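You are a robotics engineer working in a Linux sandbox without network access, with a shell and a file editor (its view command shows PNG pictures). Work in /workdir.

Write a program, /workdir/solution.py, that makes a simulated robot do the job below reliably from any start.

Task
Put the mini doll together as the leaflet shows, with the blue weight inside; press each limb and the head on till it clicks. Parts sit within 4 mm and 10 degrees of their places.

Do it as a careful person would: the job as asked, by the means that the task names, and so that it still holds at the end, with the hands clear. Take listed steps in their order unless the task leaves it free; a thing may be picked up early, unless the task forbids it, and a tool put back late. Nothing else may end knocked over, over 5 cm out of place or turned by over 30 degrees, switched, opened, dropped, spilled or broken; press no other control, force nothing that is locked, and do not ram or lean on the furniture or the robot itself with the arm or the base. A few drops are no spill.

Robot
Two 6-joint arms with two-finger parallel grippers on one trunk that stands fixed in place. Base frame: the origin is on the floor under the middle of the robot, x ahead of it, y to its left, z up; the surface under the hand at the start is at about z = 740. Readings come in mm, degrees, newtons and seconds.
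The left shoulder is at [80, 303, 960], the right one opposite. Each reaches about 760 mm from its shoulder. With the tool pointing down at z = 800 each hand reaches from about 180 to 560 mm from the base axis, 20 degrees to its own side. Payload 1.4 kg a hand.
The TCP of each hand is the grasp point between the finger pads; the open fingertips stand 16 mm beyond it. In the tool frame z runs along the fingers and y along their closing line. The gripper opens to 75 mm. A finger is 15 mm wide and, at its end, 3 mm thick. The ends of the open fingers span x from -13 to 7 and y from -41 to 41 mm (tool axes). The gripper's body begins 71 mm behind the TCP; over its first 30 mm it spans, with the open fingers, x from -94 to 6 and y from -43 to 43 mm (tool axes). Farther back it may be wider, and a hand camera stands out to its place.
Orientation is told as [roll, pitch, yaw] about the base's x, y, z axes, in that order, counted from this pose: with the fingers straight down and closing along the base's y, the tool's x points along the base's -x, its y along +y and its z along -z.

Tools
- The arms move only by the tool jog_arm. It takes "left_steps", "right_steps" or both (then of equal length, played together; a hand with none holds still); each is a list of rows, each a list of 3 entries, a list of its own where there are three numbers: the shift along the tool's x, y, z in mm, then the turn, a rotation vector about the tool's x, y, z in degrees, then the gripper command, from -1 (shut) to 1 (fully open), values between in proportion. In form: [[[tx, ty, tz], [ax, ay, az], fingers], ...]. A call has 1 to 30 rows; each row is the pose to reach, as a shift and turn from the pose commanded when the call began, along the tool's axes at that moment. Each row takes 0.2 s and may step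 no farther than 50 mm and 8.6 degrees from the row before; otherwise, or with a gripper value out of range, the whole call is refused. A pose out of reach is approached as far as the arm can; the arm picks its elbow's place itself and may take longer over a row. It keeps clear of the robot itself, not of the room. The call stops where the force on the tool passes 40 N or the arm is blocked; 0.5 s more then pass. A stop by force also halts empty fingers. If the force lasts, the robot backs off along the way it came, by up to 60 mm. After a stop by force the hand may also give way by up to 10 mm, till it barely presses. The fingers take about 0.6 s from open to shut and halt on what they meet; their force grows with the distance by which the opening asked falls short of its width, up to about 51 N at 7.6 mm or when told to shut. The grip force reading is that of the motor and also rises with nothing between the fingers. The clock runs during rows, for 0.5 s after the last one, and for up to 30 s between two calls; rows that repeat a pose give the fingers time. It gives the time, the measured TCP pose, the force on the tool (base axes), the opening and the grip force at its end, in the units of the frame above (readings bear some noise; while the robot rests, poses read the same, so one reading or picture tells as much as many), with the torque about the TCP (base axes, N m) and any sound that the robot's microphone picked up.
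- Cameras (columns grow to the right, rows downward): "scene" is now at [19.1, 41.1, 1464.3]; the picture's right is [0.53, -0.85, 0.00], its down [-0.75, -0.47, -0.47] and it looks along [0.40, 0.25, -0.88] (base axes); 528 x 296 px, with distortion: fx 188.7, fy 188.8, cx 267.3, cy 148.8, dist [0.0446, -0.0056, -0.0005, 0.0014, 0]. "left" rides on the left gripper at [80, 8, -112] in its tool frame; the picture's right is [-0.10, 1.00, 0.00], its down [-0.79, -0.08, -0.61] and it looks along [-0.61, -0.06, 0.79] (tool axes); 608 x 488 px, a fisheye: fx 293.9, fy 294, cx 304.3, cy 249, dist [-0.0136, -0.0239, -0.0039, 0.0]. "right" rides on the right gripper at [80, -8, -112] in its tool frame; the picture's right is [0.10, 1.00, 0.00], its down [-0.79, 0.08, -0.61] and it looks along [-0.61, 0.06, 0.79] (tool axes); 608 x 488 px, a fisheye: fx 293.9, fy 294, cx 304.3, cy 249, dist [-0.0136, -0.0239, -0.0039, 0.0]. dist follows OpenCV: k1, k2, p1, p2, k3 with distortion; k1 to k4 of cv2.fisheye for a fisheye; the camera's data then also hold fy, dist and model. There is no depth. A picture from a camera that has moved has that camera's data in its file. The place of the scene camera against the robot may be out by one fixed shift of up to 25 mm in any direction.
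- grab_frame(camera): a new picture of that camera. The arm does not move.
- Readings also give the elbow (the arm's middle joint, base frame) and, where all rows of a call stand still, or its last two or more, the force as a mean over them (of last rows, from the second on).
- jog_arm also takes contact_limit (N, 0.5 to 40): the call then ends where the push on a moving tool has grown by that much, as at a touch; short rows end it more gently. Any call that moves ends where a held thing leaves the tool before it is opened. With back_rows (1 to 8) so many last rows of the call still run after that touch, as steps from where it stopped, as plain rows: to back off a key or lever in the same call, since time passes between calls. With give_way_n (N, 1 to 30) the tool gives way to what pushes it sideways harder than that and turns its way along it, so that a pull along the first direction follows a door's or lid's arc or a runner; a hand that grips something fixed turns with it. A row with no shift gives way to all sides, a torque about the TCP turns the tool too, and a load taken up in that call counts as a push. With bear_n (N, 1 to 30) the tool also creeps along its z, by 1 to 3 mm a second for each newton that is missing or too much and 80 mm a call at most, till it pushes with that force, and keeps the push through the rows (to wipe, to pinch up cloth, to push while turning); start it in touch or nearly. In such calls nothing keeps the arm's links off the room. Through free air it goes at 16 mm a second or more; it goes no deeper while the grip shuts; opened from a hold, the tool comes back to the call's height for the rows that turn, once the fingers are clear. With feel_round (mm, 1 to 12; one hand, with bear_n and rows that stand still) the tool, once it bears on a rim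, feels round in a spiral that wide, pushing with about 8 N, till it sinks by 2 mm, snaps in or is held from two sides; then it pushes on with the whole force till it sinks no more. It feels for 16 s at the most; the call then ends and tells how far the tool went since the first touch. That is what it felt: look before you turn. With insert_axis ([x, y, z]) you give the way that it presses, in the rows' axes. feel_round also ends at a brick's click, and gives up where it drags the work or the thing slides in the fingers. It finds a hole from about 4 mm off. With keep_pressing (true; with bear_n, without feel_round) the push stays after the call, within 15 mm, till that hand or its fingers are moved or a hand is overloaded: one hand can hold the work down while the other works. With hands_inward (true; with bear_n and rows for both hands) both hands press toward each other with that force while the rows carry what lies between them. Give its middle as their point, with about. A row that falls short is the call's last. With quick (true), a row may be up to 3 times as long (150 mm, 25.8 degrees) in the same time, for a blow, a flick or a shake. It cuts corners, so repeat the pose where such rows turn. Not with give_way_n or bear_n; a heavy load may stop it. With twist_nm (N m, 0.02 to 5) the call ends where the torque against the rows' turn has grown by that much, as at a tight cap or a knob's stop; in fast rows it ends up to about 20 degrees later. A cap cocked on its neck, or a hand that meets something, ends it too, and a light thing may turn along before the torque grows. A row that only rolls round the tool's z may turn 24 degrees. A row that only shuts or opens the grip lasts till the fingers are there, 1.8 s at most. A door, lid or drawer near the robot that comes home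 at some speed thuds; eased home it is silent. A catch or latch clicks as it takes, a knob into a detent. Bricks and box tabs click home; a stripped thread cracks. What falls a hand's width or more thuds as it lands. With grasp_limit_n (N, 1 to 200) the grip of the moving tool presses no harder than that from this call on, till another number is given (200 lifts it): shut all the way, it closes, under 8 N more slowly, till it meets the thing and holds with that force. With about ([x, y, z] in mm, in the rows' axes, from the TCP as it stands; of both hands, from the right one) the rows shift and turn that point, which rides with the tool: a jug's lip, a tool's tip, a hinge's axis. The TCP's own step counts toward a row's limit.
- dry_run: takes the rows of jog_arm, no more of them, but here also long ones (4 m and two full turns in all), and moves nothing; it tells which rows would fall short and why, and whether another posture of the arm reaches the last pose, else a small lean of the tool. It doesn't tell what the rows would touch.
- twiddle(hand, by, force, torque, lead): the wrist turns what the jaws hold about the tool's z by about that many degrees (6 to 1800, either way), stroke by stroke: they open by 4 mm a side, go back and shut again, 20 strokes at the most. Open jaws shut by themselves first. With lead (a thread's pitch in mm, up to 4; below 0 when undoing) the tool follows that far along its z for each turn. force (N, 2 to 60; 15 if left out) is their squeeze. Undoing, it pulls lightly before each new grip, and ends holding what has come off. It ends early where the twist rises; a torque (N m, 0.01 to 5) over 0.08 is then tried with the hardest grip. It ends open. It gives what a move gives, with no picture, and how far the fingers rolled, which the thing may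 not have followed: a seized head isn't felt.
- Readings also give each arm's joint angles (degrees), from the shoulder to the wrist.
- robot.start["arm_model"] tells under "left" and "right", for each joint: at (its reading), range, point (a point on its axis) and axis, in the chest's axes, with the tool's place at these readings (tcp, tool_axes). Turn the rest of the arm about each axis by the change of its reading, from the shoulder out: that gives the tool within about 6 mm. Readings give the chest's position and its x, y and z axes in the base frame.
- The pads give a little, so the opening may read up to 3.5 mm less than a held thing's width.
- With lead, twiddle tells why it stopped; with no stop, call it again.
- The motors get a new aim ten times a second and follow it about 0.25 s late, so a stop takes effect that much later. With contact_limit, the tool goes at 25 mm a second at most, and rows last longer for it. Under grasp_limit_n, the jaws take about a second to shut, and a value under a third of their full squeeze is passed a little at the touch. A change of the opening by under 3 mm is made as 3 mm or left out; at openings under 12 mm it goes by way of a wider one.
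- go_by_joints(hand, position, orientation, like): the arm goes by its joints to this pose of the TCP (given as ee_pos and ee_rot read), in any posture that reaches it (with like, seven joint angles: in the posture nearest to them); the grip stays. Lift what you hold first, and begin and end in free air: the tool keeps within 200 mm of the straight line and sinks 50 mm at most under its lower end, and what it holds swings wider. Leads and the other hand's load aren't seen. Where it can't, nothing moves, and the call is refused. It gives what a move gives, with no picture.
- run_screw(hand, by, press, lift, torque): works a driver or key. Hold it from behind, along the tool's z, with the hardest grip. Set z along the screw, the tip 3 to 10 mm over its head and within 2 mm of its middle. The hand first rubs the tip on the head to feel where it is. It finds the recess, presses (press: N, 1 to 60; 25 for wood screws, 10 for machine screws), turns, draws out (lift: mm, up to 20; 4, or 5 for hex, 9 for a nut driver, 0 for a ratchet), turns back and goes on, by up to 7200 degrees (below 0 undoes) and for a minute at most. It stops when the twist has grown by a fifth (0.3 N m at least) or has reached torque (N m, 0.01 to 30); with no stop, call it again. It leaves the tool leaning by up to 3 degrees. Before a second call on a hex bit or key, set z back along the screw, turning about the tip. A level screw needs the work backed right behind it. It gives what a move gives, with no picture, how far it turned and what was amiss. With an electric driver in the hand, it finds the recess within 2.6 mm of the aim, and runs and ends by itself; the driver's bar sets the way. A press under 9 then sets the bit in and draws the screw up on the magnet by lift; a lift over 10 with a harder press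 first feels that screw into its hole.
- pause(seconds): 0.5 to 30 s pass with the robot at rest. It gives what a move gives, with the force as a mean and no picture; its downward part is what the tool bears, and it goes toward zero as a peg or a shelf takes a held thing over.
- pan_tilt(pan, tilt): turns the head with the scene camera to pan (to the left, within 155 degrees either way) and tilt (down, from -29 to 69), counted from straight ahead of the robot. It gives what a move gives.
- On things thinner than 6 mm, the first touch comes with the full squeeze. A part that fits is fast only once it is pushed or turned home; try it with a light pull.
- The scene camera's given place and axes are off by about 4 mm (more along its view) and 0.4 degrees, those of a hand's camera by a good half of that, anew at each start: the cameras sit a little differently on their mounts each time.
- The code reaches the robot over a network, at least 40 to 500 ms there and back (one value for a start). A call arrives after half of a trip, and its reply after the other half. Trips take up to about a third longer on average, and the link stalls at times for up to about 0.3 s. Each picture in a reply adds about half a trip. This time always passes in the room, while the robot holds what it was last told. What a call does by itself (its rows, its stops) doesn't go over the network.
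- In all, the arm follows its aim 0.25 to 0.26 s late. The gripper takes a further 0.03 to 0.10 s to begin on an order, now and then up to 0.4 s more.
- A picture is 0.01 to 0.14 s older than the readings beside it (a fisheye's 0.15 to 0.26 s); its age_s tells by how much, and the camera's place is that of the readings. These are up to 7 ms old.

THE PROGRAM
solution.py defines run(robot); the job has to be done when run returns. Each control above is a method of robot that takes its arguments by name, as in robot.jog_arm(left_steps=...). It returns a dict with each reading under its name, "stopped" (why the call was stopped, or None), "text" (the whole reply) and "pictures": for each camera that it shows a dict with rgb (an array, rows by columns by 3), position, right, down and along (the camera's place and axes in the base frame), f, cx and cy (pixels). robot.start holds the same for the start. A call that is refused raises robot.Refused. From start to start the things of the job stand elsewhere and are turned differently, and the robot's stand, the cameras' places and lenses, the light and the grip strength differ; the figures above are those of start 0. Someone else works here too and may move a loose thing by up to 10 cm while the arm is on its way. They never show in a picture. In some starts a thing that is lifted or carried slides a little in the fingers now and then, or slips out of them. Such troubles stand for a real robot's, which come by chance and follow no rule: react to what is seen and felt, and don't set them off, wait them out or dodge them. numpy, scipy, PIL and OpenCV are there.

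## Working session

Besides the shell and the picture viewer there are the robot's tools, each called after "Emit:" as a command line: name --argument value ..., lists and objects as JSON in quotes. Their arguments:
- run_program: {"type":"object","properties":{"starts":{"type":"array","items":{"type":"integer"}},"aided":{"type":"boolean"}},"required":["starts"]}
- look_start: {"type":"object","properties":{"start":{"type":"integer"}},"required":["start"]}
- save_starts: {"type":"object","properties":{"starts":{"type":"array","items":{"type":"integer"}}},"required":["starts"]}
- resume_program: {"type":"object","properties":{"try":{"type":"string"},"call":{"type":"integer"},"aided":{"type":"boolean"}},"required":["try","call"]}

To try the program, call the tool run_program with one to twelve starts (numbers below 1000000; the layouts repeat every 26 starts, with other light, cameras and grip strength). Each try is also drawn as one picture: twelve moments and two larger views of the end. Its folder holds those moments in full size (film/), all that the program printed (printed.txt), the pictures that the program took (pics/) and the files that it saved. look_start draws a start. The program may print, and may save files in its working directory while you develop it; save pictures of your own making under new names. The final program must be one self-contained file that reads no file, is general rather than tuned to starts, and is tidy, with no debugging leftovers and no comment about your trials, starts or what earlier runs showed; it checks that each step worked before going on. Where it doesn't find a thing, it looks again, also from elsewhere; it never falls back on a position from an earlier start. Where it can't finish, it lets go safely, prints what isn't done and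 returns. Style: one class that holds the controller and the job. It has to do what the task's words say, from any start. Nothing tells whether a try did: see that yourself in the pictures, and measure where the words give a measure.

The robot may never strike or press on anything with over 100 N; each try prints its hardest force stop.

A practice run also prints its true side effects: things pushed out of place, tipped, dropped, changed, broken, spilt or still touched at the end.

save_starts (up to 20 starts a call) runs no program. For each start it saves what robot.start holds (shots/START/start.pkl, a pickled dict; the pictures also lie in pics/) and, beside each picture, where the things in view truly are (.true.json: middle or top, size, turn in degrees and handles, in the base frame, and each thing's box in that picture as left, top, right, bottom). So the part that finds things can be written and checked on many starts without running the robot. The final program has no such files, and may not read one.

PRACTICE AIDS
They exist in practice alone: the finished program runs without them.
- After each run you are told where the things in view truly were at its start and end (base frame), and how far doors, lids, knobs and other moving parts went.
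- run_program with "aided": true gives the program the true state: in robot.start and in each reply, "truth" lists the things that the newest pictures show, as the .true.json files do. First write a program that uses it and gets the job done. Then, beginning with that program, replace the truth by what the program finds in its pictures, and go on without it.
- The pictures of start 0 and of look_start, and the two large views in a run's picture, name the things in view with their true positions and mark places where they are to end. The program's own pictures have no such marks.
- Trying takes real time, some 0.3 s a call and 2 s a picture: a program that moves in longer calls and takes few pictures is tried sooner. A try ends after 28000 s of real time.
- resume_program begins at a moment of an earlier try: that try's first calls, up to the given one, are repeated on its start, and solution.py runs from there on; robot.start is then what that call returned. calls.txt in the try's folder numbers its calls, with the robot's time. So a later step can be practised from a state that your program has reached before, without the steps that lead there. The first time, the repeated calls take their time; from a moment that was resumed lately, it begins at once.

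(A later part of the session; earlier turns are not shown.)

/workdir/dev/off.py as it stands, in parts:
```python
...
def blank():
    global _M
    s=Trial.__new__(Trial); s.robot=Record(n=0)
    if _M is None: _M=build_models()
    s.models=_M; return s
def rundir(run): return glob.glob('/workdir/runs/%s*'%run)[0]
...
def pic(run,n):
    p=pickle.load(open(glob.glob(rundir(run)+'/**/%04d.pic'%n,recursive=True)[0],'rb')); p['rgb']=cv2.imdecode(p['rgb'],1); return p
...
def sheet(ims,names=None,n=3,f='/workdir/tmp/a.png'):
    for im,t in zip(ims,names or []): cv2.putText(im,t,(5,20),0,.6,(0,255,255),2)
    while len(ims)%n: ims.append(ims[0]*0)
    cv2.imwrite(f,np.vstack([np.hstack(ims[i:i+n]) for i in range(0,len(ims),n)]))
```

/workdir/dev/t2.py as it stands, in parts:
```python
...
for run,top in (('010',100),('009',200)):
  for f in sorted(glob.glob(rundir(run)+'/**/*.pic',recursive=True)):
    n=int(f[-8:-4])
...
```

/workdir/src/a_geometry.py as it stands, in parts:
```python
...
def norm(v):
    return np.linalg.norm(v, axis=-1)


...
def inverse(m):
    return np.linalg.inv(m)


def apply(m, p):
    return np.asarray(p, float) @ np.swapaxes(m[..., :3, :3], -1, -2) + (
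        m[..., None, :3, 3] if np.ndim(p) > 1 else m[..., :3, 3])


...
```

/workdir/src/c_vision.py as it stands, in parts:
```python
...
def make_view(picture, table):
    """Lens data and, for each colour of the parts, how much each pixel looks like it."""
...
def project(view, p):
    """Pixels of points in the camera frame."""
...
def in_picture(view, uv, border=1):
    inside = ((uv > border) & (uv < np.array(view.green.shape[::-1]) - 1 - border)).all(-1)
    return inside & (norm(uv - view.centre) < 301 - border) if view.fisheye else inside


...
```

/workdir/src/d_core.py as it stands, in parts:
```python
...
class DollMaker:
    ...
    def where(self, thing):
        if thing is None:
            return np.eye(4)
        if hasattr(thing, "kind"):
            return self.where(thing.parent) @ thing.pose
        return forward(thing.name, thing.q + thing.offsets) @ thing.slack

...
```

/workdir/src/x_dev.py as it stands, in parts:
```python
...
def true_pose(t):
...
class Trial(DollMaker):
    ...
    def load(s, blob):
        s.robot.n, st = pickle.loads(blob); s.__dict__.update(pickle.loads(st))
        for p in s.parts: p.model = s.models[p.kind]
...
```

Emit:
run_program --starts '[12,13,14,15,16,17,18,19,20,21,22,23]' --aided true

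```text
start 12: the program ran to its end; ended at 45 s after 27 calls; force stops 0; side effects: none; picture: runs/026_start12/film.png
truly, at the start (base frame, mm): mini doll torso middle [450.0, 279.0, 788.0], turned -101.0 degrees; body weight middle [478.0, -22.0, 781.0], turned -18.0 degrees; mini doll leg middle [348.0, 205.0, 758.0], turned 23.0 degrees; mini doll leg middle [364.0, -175.0, 758.0], turned 20.0 degrees; mini doll arm middle [557.0, 176.0, 750.0], turned -168.0 degrees; mini doll arm middle [516.0, -90.0, 750.0], turned -155.0 degrees; mini doll head middle [534.0, 52.0, 774.0], turned -144.0 degrees; magnetic soother middle [336.0, 82.0, 748.0], turned -171.0 degrees; pink baby t-shirt middle [433.0, -550.0, 742.0], its own corners (two of the hem, then the upper outer ends) [[266.0, -703.0, 742.0], [238.0, -435.0, 745.0], [499.0, -333.0, 743.0], [543.0, -749.0, 743.0]], the middle of its top edge [593.0, -533.0, 742.0], 100% lying open
truly, at the end (base frame, mm): mini doll torso middle [450.0, 279.0, 788.0], turned -101.0 degrees; body weight middle [478.0, -22.0, 781.0], turned -18.0 degrees; mini doll leg middle [348.0, 205.0, 758.0], turned 23.0 degrees; mini doll leg middle [364.0, -175.0, 758.0], turned 20.0 degrees; mini doll arm middle [557.0, 176.0, 750.0], turned -168.0 degrees; mini doll arm middle [516.0, -90.0, 750.0], turned -155.0 degrees; mini doll head middle [534.0, 52.0, 774.0], turned -144.0 degrees; magnetic soother middle [336.0, 82.0, 748.0], turned -171.0 degrees; pink baby t-shirt middle [433.0, -550.0, 742.0], its own corners (two of the hem, then the upper outer ends) [[266.0, -703.0, 742.0], [238.0, -435.0, 745.0], [499.0, -333.0, 743.0], [543.0, -749.0, 743.0]], the middle of its top edge [593.0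, -533.0, 742.0], 100% lying open

start 13: the program ran to its end; ended at 37 s after 27 calls; force stops 0; side effects: none; picture: runs/026_start13/film.png
truly, at the start (base frame, mm): mini doll torso middle [491.0, 185.0, 788.0], turned 13.0 degrees; body weight middle [683.0, -12.0, 781.0], turned 3.0 degrees; mini doll leg middle [511.0, 100.0, 758.0], turned -18.0 degrees; mini doll leg middle [472.0, -202.0, 758.0], turned 7.0 degrees; mini doll arm middle [627.0, 139.0, 750.0], turned 150.0 degrees; mini doll arm middle [666.0, -172.0, 750.0], turned -169.0 degrees; mini doll head middle [676.0, -291.0, 774.0], turned 17.0 degrees
truly, at the end (base frame, mm): mini doll torso middle [491.0, 185.0, 788.0], turned 13.0 degrees; body weight middle [683.0, -12.0, 781.0], turned 3.0 degrees; mini doll leg middle [511.0, 100.0, 758.0], turned -18.0 degrees; mini doll leg middle [472.0, -202.0, 758.0], turned 7.0 degrees; mini doll arm middle [627.0, 139.0, 750.0], turned 150.0 degrees; mini doll arm middle [666.0, -172.0, 750.0], turned -169.0 degrees; mini doll head middle [676.0, -291.0, 774.0], turned 17.0 degrees; magnetic soother middle [686.0, -74.0, 748.0], turned -96.0 degrees

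start 14: the program ran to its end; ended at 39 s after 27 calls; force stops 0; side effects: none; picture: runs/026_start14/film.png
truly, at the start (base frame, mm): mini doll torso middle [545.0, -193.0, 788.0], turned 166.0 degrees; body weight middle [744.0, 110.0, 781.0], turned -93.0 degrees; mini doll leg middle [498.0, 246.0, 758.0], turned 13.0 degrees; mini doll leg middle [524.0, 6.0, 758.0], turned -5.0 degrees; mini doll arm middle [625.0, 155.0, 750.0], turned 153.0 degrees; mini doll arm middle [703.0, -38.0, 750.0], turned 174.0 degrees; mini doll head middle [503.0, 100.0, 774.0], turned 76.0 degrees; magnetic soother middle [672.0, -137.0, 748.0], turned -150.0 degrees
truly, at the end (base frame, mm): mini doll torso middle [545.0, -193.0, 788.0], turned 166.0 degrees; body weight middle [744.0, 110.0, 781.0], turned -93.0 degrees; mini doll leg middle [498.0, 246.0, 758.0], turned 13.0 degrees; mini doll leg middle [524.0, 6.0, 758.0], turned -5.0 degrees; mini doll arm middle [625.0, 155.0, 750.0], turned 153.0 degrees; mini doll arm middle [703.0, -38.0, 750.0], turned 174.0 degrees; mini doll head middle [503.0, 100.0, 774.0], turned 76.0 degrees; magnetic soother middle [672.0, -137.0, 748.0], turned -150.0 degrees

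start 15: the program ran to its end; ended at 44 s after 27 calls; force stops 0; side effects: none; picture: runs/026_start15/film.png
truly, at the start (base frame, mm): mini doll torso middle [479.0, 90.0, 788.0], turned 88.0 degrees; body weight middle [725.0, 358.0, 781.0], turned 135.0 degrees; mini doll leg middle [587.0, 177.0, 758.0], turned 10.0 degrees; mini doll leg middle [613.0, 105.0, 758.0], turned 3.0 degrees; mini doll arm middle [529.0, 269.0, 750.0], turned 155.0 degrees; mini doll arm middle [654.0, 10.0, 750.0], turned 163.0 degrees; mini doll head middle [594.0, -159.0, 774.0], turned -26.0 degrees; magnetic soother middle [665.0, -93.0, 748.0], turned -94.0 degrees
truly, at the end (base frame, mm): mini doll torso middle [479.0, 90.0, 788.0], turned 88.0 degrees; body weight middle [725.0, 358.0, 781.0], turned 135.0 degrees; mini doll leg middle [587.0, 177.0, 758.0], turned 10.0 degrees; mini doll leg middle [613.0, 105.0, 758.0], turned 3.0 degrees; mini doll arm middle [529.0, 269.0, 750.0], turned 155.0 degrees; mini doll arm middle [654.0, 10.0, 750.0], turned 163.0 degrees; mini doll head middle [594.0, -159.0, 774.0], turned -26.0 degrees; magnetic soother middle [665.0, -93.0, 748.0], turned -94.0 degrees

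start 16: the program ran to its end; ended at 45 s after 27 calls; force stops 0; side effects: none; picture: runs/026_start16/film.png
truly, at the start (base frame, mm): mini doll torso middle [431.0, 127.0, 788.0], turned 46.0 degrees; body weight middle [495.0, 359.0, 781.0], turned -167.0 degrees; mini doll leg middle [435.0, 286.0, 758.0], turned 0.0 degrees; mini doll leg middle [457.0, -35.0, 758.0], turned 2.0 degrees; mini doll arm middle [601.0, 157.0, 750.0], turned -161.0 degrees; mini doll arm middle [581.0, -22.0, 750.0], turned -166.0 degrees; mini doll head middle [480.0, -130.0, 774.0], turned 32.0 degrees; magnetic soother middle [539.0, -234.0, 748.0], turned 139.0 degrees; pink baby t-shirt middle [533.0, -500.0, 742.0], its own corners (two of the hem, then the upper outer ends) [[366.0, -653.0, 742.0], [338.0, -385.0, 745.0], [599.0, -283.0, 743.0], [643.0, -699.0, 743.0]], the middle of its top edge [693.0, -483.0, 742.0], 100% lying open
truly, at the end (base frame, mm): mini doll torso middle [431.0, 127.0, 788.0], turned 46.0 degrees; body weight middle [495.0, 359.0, 781.0], turned -167.0 degrees; mini doll leg middle [435.0, 286.0, 758.0], turned 0.0 degrees; mini doll leg middle [457.0, -35.0, 758.0], turned 2.0 degrees; mini doll arm middle [601.0, 157.0, 750.0], turned -161.0 degrees; mini doll arm middle [581.0, -22.0, 750.0], turned -166.0 degrees; mini doll head middle [480.0, -130.0, 774.0], turned 32.0 degrees; magnetic soother middle [539.0, -234.0, 748.0], turned 139.0 degrees; pink baby t-shirt middle [533.0, -500.0, 742.0], its own corners (two of the hem, then the upper outer ends) [[366.0, -653.0, 742.0], [338.0, -385.0, 745.0], [599.0, -283.0, 743.0], [643.0, -699.0, 743.0]], the middle of its top edge [693.0, -483.0, 742.0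], 100% lying open

start 17: the program ran to its end; ended at 40 s after 27 calls; force stops 0; side effects: none; picture: runs/026_start17/film.png
truly, at the start (base frame, mm): mini doll torso middle [558.0, 302.0, 788.0], turned 166.0 degrees; body weight middle [714.0, 120.0, 781.0], turned -61.0 degrees; mini doll leg middle [459.0, 165.0, 758.0], turned 11.0 degrees; mini doll leg middle [548.0, -65.0, 758.0], turned 6.0 degrees; mini doll arm middle [536.0, 87.0, 750.0], turned -175.0 degrees; mini doll arm middle [682.0, -130.0, 750.0], turned 170.0 degrees; mini doll head middle [563.0, -190.0, 774.0], turned -154.0 degrees; magnetic soother middle [698.0, 48.0, 748.0], turned -76.0 degrees; pink baby t-shirt middle [633.0, -550.0, 742.0], its own corners (two of the hem, then the upper outer ends) [[466.0, -703.0, 742.0], [438.0, -435.0, 745.0], [699.0, -333.0, 743.0], [743.0, -749.0, 743.0]], the middle of its top edge [793.0, -533.0, 742.0], 100% lying open
truly, at the end (base frame, mm): mini doll torso middle [558.0, 302.0, 788.0], turned 166.0 degrees; body weight middle [714.0, 120.0, 781.0], turned -61.0 degrees; mini doll leg middle [459.0, 165.0, 758.0], turned 11.0 degrees; mini doll leg middle [548.0, -65.0, 758.0], turned 6.0 degrees; mini doll arm middle [536.0, 87.0, 750.0], turned -175.0 degrees; mini doll arm middle [682.0, -130.0, 750.0], turned 170.0 degrees; mini doll head middle [563.0, -190.0, 774.0], turned -154.0 degrees; magnetic soother middle [698.0, 48.0, 748.0], turned -76.0 degrees; pink baby t-shirt middle [633.0, -550.0, 742.0], its own corners (two of the hem, then the upper outer ends) [[466.0, -703.0, 742.0], [438.0, -435.0, 745.0], [699.0, -333.0, 743.0], [743.0, -749.0, 743.0]], the middle of its top edge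 [793.0, -533.0, 742.0], 100% lying open

start 18: the program ran to its end; ended at 38 s after 27 calls; force stops 0; side effects: none; picture: runs/026_start18/film.png
truly, at the start (base frame, mm): mini doll torso middle [493.0, 92.0, 788.0], turned -149.0 degrees; body weight middle [583.0, 181.0, 781.0], turned 20.0 degrees; mini doll leg middle [450.0, 218.0, 758.0], turned -5.0 degrees; mini doll leg middle [441.0, -7.0, 758.0], turned -18.0 degrees; mini doll arm middle [565.0, 271.0, 750.0], turned -180.0 degrees; mini doll arm middle [608.0, 60.0, 750.0], turned -164.0 degrees; mini doll head middle [542.0, -188.0, 774.0], turned 99.0 degrees; magnetic soother middle [526.0, 16.0, 748.0], turned 19.0 degrees; pink baby t-shirt middle [583.0, -500.0, 742.0], its own corners (two of the hem, then the upper outer ends) [[416.0, -653.0, 742.0], [388.0, -385.0, 745.0], [649.0, -283.0, 743.0], [693.0, -699.0, 743.0]], the middle of its top edge [743.0, -483.0, 742.0], 100% lying open
truly, at the end (base frame, mm): mini doll torso middle [493.0, 92.0, 788.0], turned -149.0 degrees; body weight middle [583.0, 181.0, 781.0], turned 20.0 degrees; mini doll leg middle [450.0, 218.0, 758.0], turned -5.0 degrees; mini doll leg middle [441.0, -7.0, 758.0], turned -18.0 degrees; mini doll arm middle [565.0, 271.0, 750.0], turned -180.0 degrees; mini doll arm middle [608.0, 60.0, 750.0], turned -164.0 degrees; mini doll head middle [542.0, -188.0, 774.0], turned 99.0 degrees; magnetic soother middle [526.0, 16.0, 748.0], turned 19.0 degrees; pink baby t-shirt middle [583.0, -500.0, 742.0], its own corners (two of the hem, then the upper outer ends) [[416.0, -653.0, 742.0], [388.0, -385.0, 745.0], [649.0, -283.0, 743.0], [693.0, -699.0, 743.0]], the middle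 of its top edge [743.0, -483.0, 742.0], 100% lying open

start 19: the program ran to its end; ended at 40 s after 27 calls; force stops 0; side effects: none; picture: runs/026_start19/film.png
truly, at the start (base frame, mm): mini doll torso middle [532.0, 62.0, 788.0], turned 12.0 degrees; body weight middle [469.0, 186.0, 781.0], turned -81.0 degrees; mini doll leg middle [511.0, 240.0, 758.0], turned 17.0 degrees; mini doll leg middle [458.0, -52.0, 758.0], turned -16.0 degrees; mini doll arm middle [542.0, 175.0, 750.0], turned 173.0 degrees; mini doll arm middle [611.0, -53.0, 750.0], turned 175.0 degrees; mini doll head middle [533.0, -199.0, 774.0], turned -136.0 degrees; magnetic soother middle [446.0, 35.0, 748.0], turned -116.0 degrees; pink baby t-shirt middle [583.0, -500.0, 742.0], its own corners (two of the hem, then the upper outer ends) [[416.0, -653.0, 742.0], [388.0, -385.0, 745.0], [649.0, -283.0, 743.0], [693.0, -699.0, 743.0]], the middle of its top edge [743.0, -483.0, 742.0], 100% lying open
truly, at the end (base frame, mm): mini doll torso middle [532.0, 62.0, 788.0], turned 12.0 degrees; body weight middle [469.0, 186.0, 781.0], turned -81.0 degrees; mini doll leg middle [511.0, 240.0, 758.0], turned 17.0 degrees; mini doll leg middle [458.0, -52.0, 758.0], turned -16.0 degrees; mini doll arm middle [542.0, 175.0, 750.0], turned 173.0 degrees; mini doll arm middle [611.0, -53.0, 750.0], turned 175.0 degrees; mini doll head middle [533.0, -199.0, 774.0], turned -136.0 degrees; magnetic soother middle [446.0, 35.0, 748.0], turned -116.0 degrees; pink baby t-shirt middle [583.0, -500.0, 742.0], its own corners (two of the hem, then the upper outer ends) [[416.0, -653.0, 742.0], [388.0, -385.0, 745.0], [649.0, -283.0, 743.0], [693.0, -699.0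, 743.0]], the middle of its top edge [743.0, -483.0, 742.0], 100% lying open

start 20: the program ran to its end; ended at 36 s after 27 calls; force stops 0; side effects: none; picture: runs/026_start20/film.png
truly, at the start (base frame, mm): mini doll torso middle [395.0, 266.0, 788.0], turned 44.0 degrees; body weight middle [527.0, 280.0, 781.0], turned 125.0 degrees; mini doll leg middle [557.0, 83.0, 758.0], turned 1.0 degrees; mini doll leg middle [450.0, -42.0, 758.0], turned 27.0 degrees; mini doll arm middle [566.0, 161.0, 750.0], turned -169.0 degrees; mini doll arm middle [527.0, -122.0, 750.0], turned -173.0 degrees; mini doll head middle [557.0, 9.0, 774.0], turned 97.0 degrees; magnetic soother middle [340.0, -84.0, 748.0], turned -150.0 degrees
truly, at the end (base frame, mm): mini doll torso middle [395.0, 266.0, 788.0], turned 44.0 degrees; body weight middle [527.0, 280.0, 781.0], turned 125.0 degrees; mini doll leg middle [557.0, 83.0, 758.0], turned 1.0 degrees; mini doll leg middle [450.0, -42.0, 758.0], turned 27.0 degrees; mini doll arm middle [566.0, 161.0, 750.0], turned -169.0 degrees; mini doll arm middle [527.0, -122.0, 750.0], turned -173.0 degrees; mini doll head middle [557.0, 9.0, 774.0], turned 97.0 degrees; magnetic soother middle [340.0, -84.0, 748.0], turned -150.0 degrees; pink baby t-shirt middle [533.0, -550.0, 742.0], its own corners (two of the hem, then the upper outer ends) [[366.0, -703.0, 742.0], [338.0, -435.0, 745.0], [599.0, -333.0, 743.0], [643.0, -749.0, 743.0]], the middle of its top edge [693.0, -533.0, 742.0], 100% lying open

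start 21: the program ran to its end; ended at 45 s after 27 calls; force stops 0; side effects: none; picture: runs/026_start21/film.png
truly, at the start (base frame, mm): mini doll torso middle [506.0, 93.0, 788.0], turned -83.0 degrees; body weight middle [469.0, -15.0, 781.0], turned 50.0 degrees; mini doll leg middle [543.0, 250.0, 758.0], turned 23.0 degrees; mini doll leg middle [621.0, -152.0, 758.0], turned 6.0 degrees; mini doll arm middle [697.0, 153.0, 750.0], turned 170.0 degrees; mini doll arm middle [666.0, -6.0, 750.0], turned 172.0 degrees; mini doll head middle [548.0, -301.0, 774.0], turned -120.0 degrees; magnetic soother middle [590.0, 63.0, 748.0], turned -84.0 degrees; pink baby t-shirt middle [633.0, -550.0, 742.0], its own corners (two of the hem, then the upper outer ends) [[466.0, -703.0, 742.0], [438.0, -435.0, 745.0], [699.0, -333.0, 743.0], [743.0, -749.0, 743.0]], the middle of its top edge [793.0, -533.0, 742.0], 100% lying open
truly, at the end (base frame, mm): mini doll torso middle [506.0, 93.0, 788.0], turned -83.0 degrees; body weight middle [469.0, -15.0, 781.0], turned 50.0 degrees; mini doll leg middle [543.0, 250.0, 758.0], turned 23.0 degrees; mini doll leg middle [621.0, -152.0, 758.0], turned 6.0 degrees; mini doll arm middle [697.0, 153.0, 750.0], turned 170.0 degrees; mini doll arm middle [666.0, -6.0, 750.0], turned 172.0 degrees; mini doll head middle [548.0, -301.0, 774.0], turned -120.0 degrees; magnetic soother middle [590.0, 63.0, 748.0], turned -84.0 degrees

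start 22: the program ran to its end; ended at 38 s after 29 calls; force stops 0; side effects: none; picture: runs/026_start22/film.png
truly, at the start (base frame, mm): mini doll torso middle [519.0, -201.0, 788.0], turned -172.0 degrees; body weight middle [686.0, 264.0, 781.0], turned -9.0 degrees; mini doll leg middle [464.0, 210.0, 758.0], turned 37.0 degrees; mini doll leg middle [586.0, -11.0, 758.0], turned 12.0 degrees; mini doll arm middle [562.0, 234.0, 750.0], turned -149.0 degrees; mini doll arm middle [626.0, -76.0, 750.0], turned -172.0 degrees; mini doll head middle [564.0, 76.0, 774.0], turned 115.0 degrees; magnetic soother middle [633.0, 66.0, 748.0], turned -174.0 degrees
truly, at the end (base frame, mm): mini doll torso middle [519.0, -201.0, 788.0], turned -172.0 degrees; body weight middle [686.0, 264.0, 781.0], turned -9.0 degrees; mini doll leg middle [464.0, 210.0, 758.0], turned 37.0 degrees; mini doll leg middle [586.0, -11.0, 758.0], turned 12.0 degrees; mini doll arm middle [562.0, 234.0, 750.0], turned -149.0 degrees; mini doll arm middle [626.0, -76.0, 750.0], turned -172.0 degrees; mini doll head middle [564.0, 76.0, 774.0], turned 115.0 degrees; magnetic soother middle [633.0, 66.0, 748.0], turned -174.0 degrees

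start 23: the program ran to its end; ended at 42 s after 28 calls; force stops 0; side effects: none; picture: runs/026_start23/film.png
truly, at the start (base frame, mm): mini doll torso middle [470.0, 26.0, 788.0], turned -37.0 degrees; body weight middle [120.0, 460.0, 781.0], turned 69.0 degrees; mini doll leg middle [277.0, 365.0, 758.0], turned 66.0 degrees; mini doll leg middle [314.0, 286.0, 758.0], turned 75.0 degrees; mini doll arm middle [262.0, 483.0, 750.0], turned -159.0 degrees; mini doll arm middle [412.0, 332.0, 750.0], turned -126.0 degrees; mini doll head middle [551.0, 206.0, 774.0], turned 68.0 degrees; magnetic soother middle [341.0, 157.0, 748.0], turned -150.0 degrees; leaflet middle [461.0, 559.0, 873.0], turned -55.0 degrees; pink baby t-shirt middle [731.0, -117.0, 742.0], its own corners (two of the hem, then the upper outer ends) [[721.0, -344.0, 742.0], [512.0, -174.0, 745.0], [623.0, 83.0, 743.0], [948.0, -181.0, 743.0]], the middle of its top edge [832.0, 8.0, 742.0], 100% lying open
truly, at the end (base frame, mm): mini doll torso middle [470.0, 26.0, 788.0], turned -37.0 degrees; mini doll leg middle [277.0, 365.0, 758.0], turned 66.0 degrees; mini doll leg middle [314.0, 286.0, 758.0], turned 75.0 degrees; mini doll arm middle [262.0, 483.0, 750.0], turned -159.0 degrees; mini doll arm middle [412.0, 332.0, 750.0], turned -126.0 degrees; mini doll head middle [551.0, 206.0, 774.0], turned 68.0 degrees; magnetic soother middle [341.0, 157.0, 748.0], turned -150.0 degrees; leaflet middle [461.0, 559.0, 873.0], turned -55.0 degrees
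```

Emit:
run_program --starts '[24,25]' --aided true

```text
start 24: the program ran to its end; ended at 37 s after 27 calls; force stops 0; side effects: none; picture: runs/027_start24/film.png
truly, at the start (base frame, mm): mini doll torso middle [467.0, 152.0, 788.0], turned 142.0 degrees; body weight middle [395.0, 305.0, 781.0], turned 37.0 degrees; mini doll leg middle [470.0, 241.0, 758.0], turned 7.0 degrees; mini doll leg middle [507.0, -59.0, 758.0], turned 11.0 degrees; mini doll arm middle [583.0, 308.0, 750.0], turned -146.0 degrees; mini doll arm middle [487.0, 19.0, 750.0], turned 169.0 degrees; mini doll head middle [594.0, 211.0, 774.0], turned -48.0 degrees; magnetic soother middle [621.0, 91.0, 748.0], turned -9.0 degrees; pink baby t-shirt middle [583.0, -450.0, 742.0], its own corners (two of the hem, then the upper outer ends) [[416.0, -603.0, 742.0], [388.0, -335.0, 745.0], [649.0, -233.0, 743.0], [693.0, -649.0, 743.0]], the middle of its top edge [743.0, -433.0, 742.0], 100% lying open
truly, at the end (base frame, mm): mini doll torso middle [467.0, 152.0, 788.0], turned 142.0 degrees; body weight middle [395.0, 305.0, 781.0], turned 37.0 degrees; mini doll leg middle [470.0, 241.0, 758.0], turned 7.0 degrees; mini doll leg middle [507.0, -59.0, 758.0], turned 11.0 degrees; mini doll arm middle [583.0, 308.0, 750.0], turned -146.0 degrees; mini doll arm middle [487.0, 19.0, 750.0], turned 169.0 degrees; mini doll head middle [594.0, 211.0, 774.0], turned -48.0 degrees; magnetic soother middle [621.0, 91.0, 748.0], turned -9.0 degrees; pink baby t-shirt middle [583.0, -450.0, 742.0], its own corners (two of the hem, then the upper outer ends) [[416.0, -603.0, 742.0], [388.0, -335.0, 745.0], [649.0, -233.0, 743.0], [693.0, -649.0, 743.0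]], the middle of its top edge [743.0, -433.0, 742.0], 100% lying open

start 25: the program ran to its end; ended at 34 s after 27 calls; force stops 0; side effects: none; picture: runs/027_start25/film.png
truly, at the start (base frame, mm): mini doll torso middle [462.0, -209.0, 788.0], turned 71.0 degrees; body weight middle [406.0, 365.0, 781.0], turned 61.0 degrees; mini doll leg middle [591.0, 328.0, 758.0], turned 10.0 degrees; mini doll leg middle [420.0, -18.0, 758.0], turned -28.0 degrees; mini doll arm middle [622.0, 200.0, 750.0], turned -144.0 degrees; mini doll arm middle [562.0, -33.0, 750.0], turned 147.0 degrees; mini doll head middle [527.0, 106.0, 774.0], turned -84.0 degrees; magnetic soother middle [416.0, 268.0, 748.0], turned -78.0 degrees
truly, at the end (base frame, mm): mini doll torso middle [462.0, -209.0, 788.0], turned 71.0 degrees; body weight middle [406.0, 365.0, 781.0], turned 61.0 degrees; mini doll leg middle [591.0, 328.0, 758.0], turned 10.0 degrees; mini doll leg middle [420.0, -18.0, 758.0], turned -28.0 degrees; mini doll arm middle [622.0, 200.0, 750.0], turned -144.0 degrees; mini doll arm middle [562.0, -33.0, 750.0], turned 147.0 degrees; mini doll head middle [527.0, 106.0, 774.0], turned -84.0 degrees; magnetic soother middle [416.0, 268.0, 748.0], turned -78.0 degrees
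```

```bash
cd /workdir; cat > dev/sv.py <<'E'
from off import *
run=sys.argv[1]; ims=[]
for f in sorted(glob.glob(rundir(run)+'/**/*.pic',recursive=True)):
    p=pic(run,int(f[-8:-4])); im=p['rgb'][...,::-1].copy(); cv2.putText(im,f[-8:-4]+p['hand'],(5,20),0,.7,(0,255,255),2); ims.append(cv2.resize(im,None,fx=.66,fy=.66,interpolation=cv2.INTER_AREA))
sheet(ims,n=5)
E
cd dev; python3 sv.py 026_start23; ls ../runs/026_start23 ../runs/026_start23/*/ | head -60
```

```text
../runs/026_start23:
calls.txt
dbg
film
film.png
pics
printed.txt
solution.py

../runs/026_start23/dbg/:
0007.pic
0007.pkl
0009.pic
0009.pkl
0011.pic
0011.pkl
0013.pic
0013.pkl
0015.pic
0015.pkl
0018.pic
0018.pkl
0020.pic
0020.pkl
0022.pic
0022.pkl
0024.pic
0024.pkl
0026.pic
0026.pkl
follow.txt
scene.pk

../runs/026_start23/film/:
00_0s.png
01_5s.png
02_13s.png
03_13s.png
04_18s.png
05_24s.png
06_30s.png
07_35s.png
08_42s.png
09_42s.png
10_42s.png
11_42s.png

../runs/026_start23/pics/:
000_left.json
000_left.png
000_right.json
000_right.png
000_scene.json
000_scene.png
008_left.json
008_left.png
011_left.json
011_left.png
013_left.json
013_left.png
```

View /workdir/tmp/a.png

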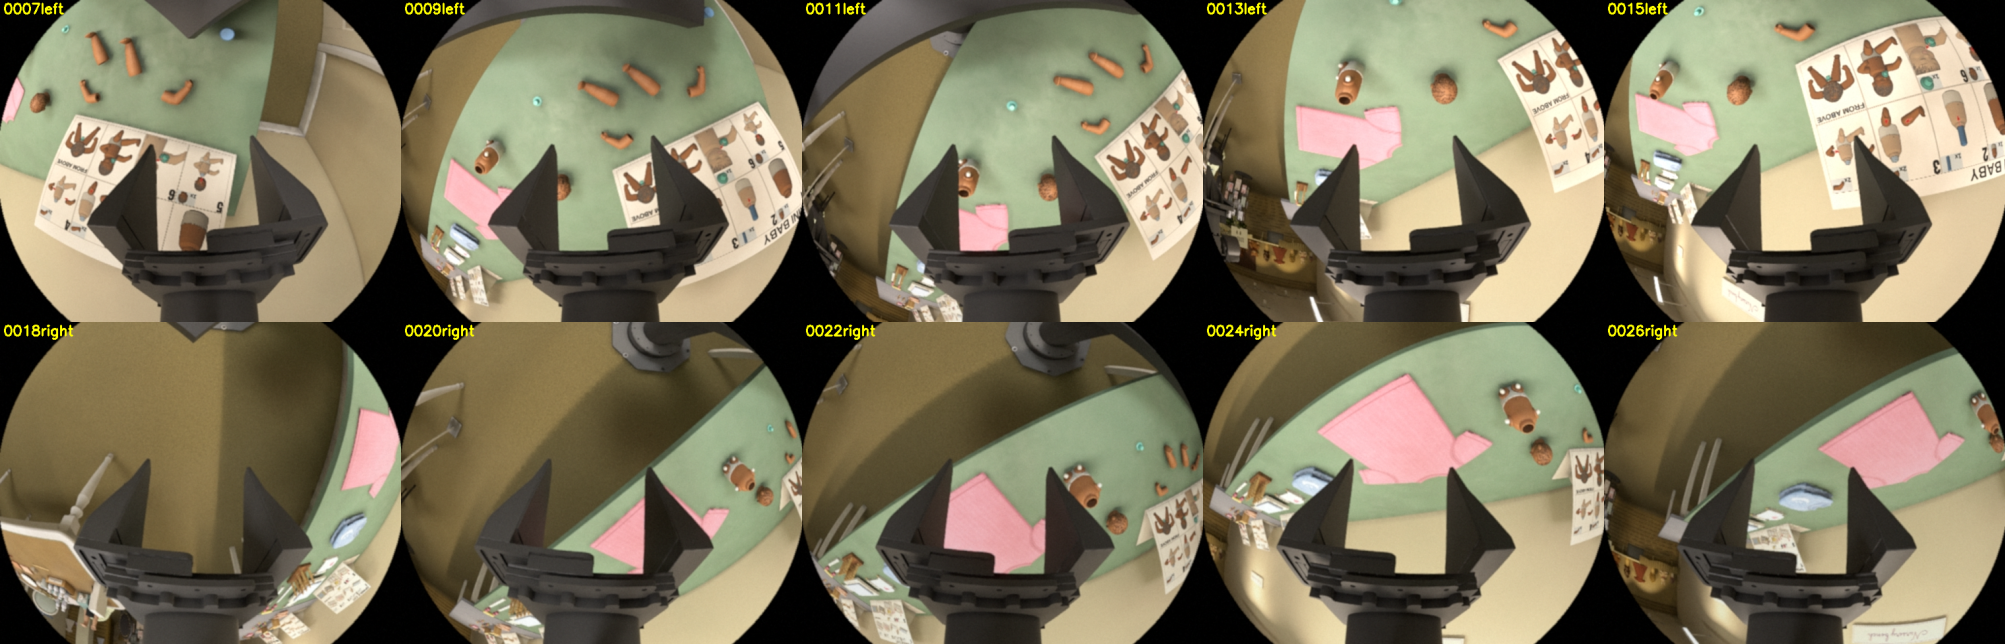

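```bash
cd /workdir; cat > dev/t4.py <<'E'
from off import *
L=pickle.load(open('/workdir/tmp/layouts.pkl','rb'))
ims=[]
for n in range(0,26,2):
    run='%s_start%d'%('025' if n<12 else '026' if n<24 else '027',n)
    d='/workdir/runs/'+run
    t=[t for t in L[n] if t['name'].endswith('head')][0]; P=true_pose(t)[1]
    c=[]
    for f in sorted(glob.glob(d+'/dbg/*.pic')):
        s=blank(); s.load(open(f[:-4]+'.pkl','rb').read()); p=pickle.load(open(f,'rb')); p['rgb']=cv2.imdecode(p['rgb'],1); h=s.hands[p['hand']=='right']
        v=make_view(p,h.table if h.table is not None else np.array([100,120,100.])); m=apply(inverse(s.where(h)@h.mount)@P,(0,0,35)); uv=project(v,m)
        if in_picture(v,uv,40) and uv[1]<230: c.append((norm(m),uv,v))
    c.sort(key=lambda x:x[0])
    for _,uv,v in c[:2]:
        ims.append(cv2.resize(cv2.getRectSubPix(v.rgb,(110,110),tuple(uv.tolist())),(275,275),interpolation=cv2.INTER_CUBIC)[...,::-1].copy())
sheet(ims,n=7)
E
cd dev; python3 t4.py
```

```text
(no output)
```

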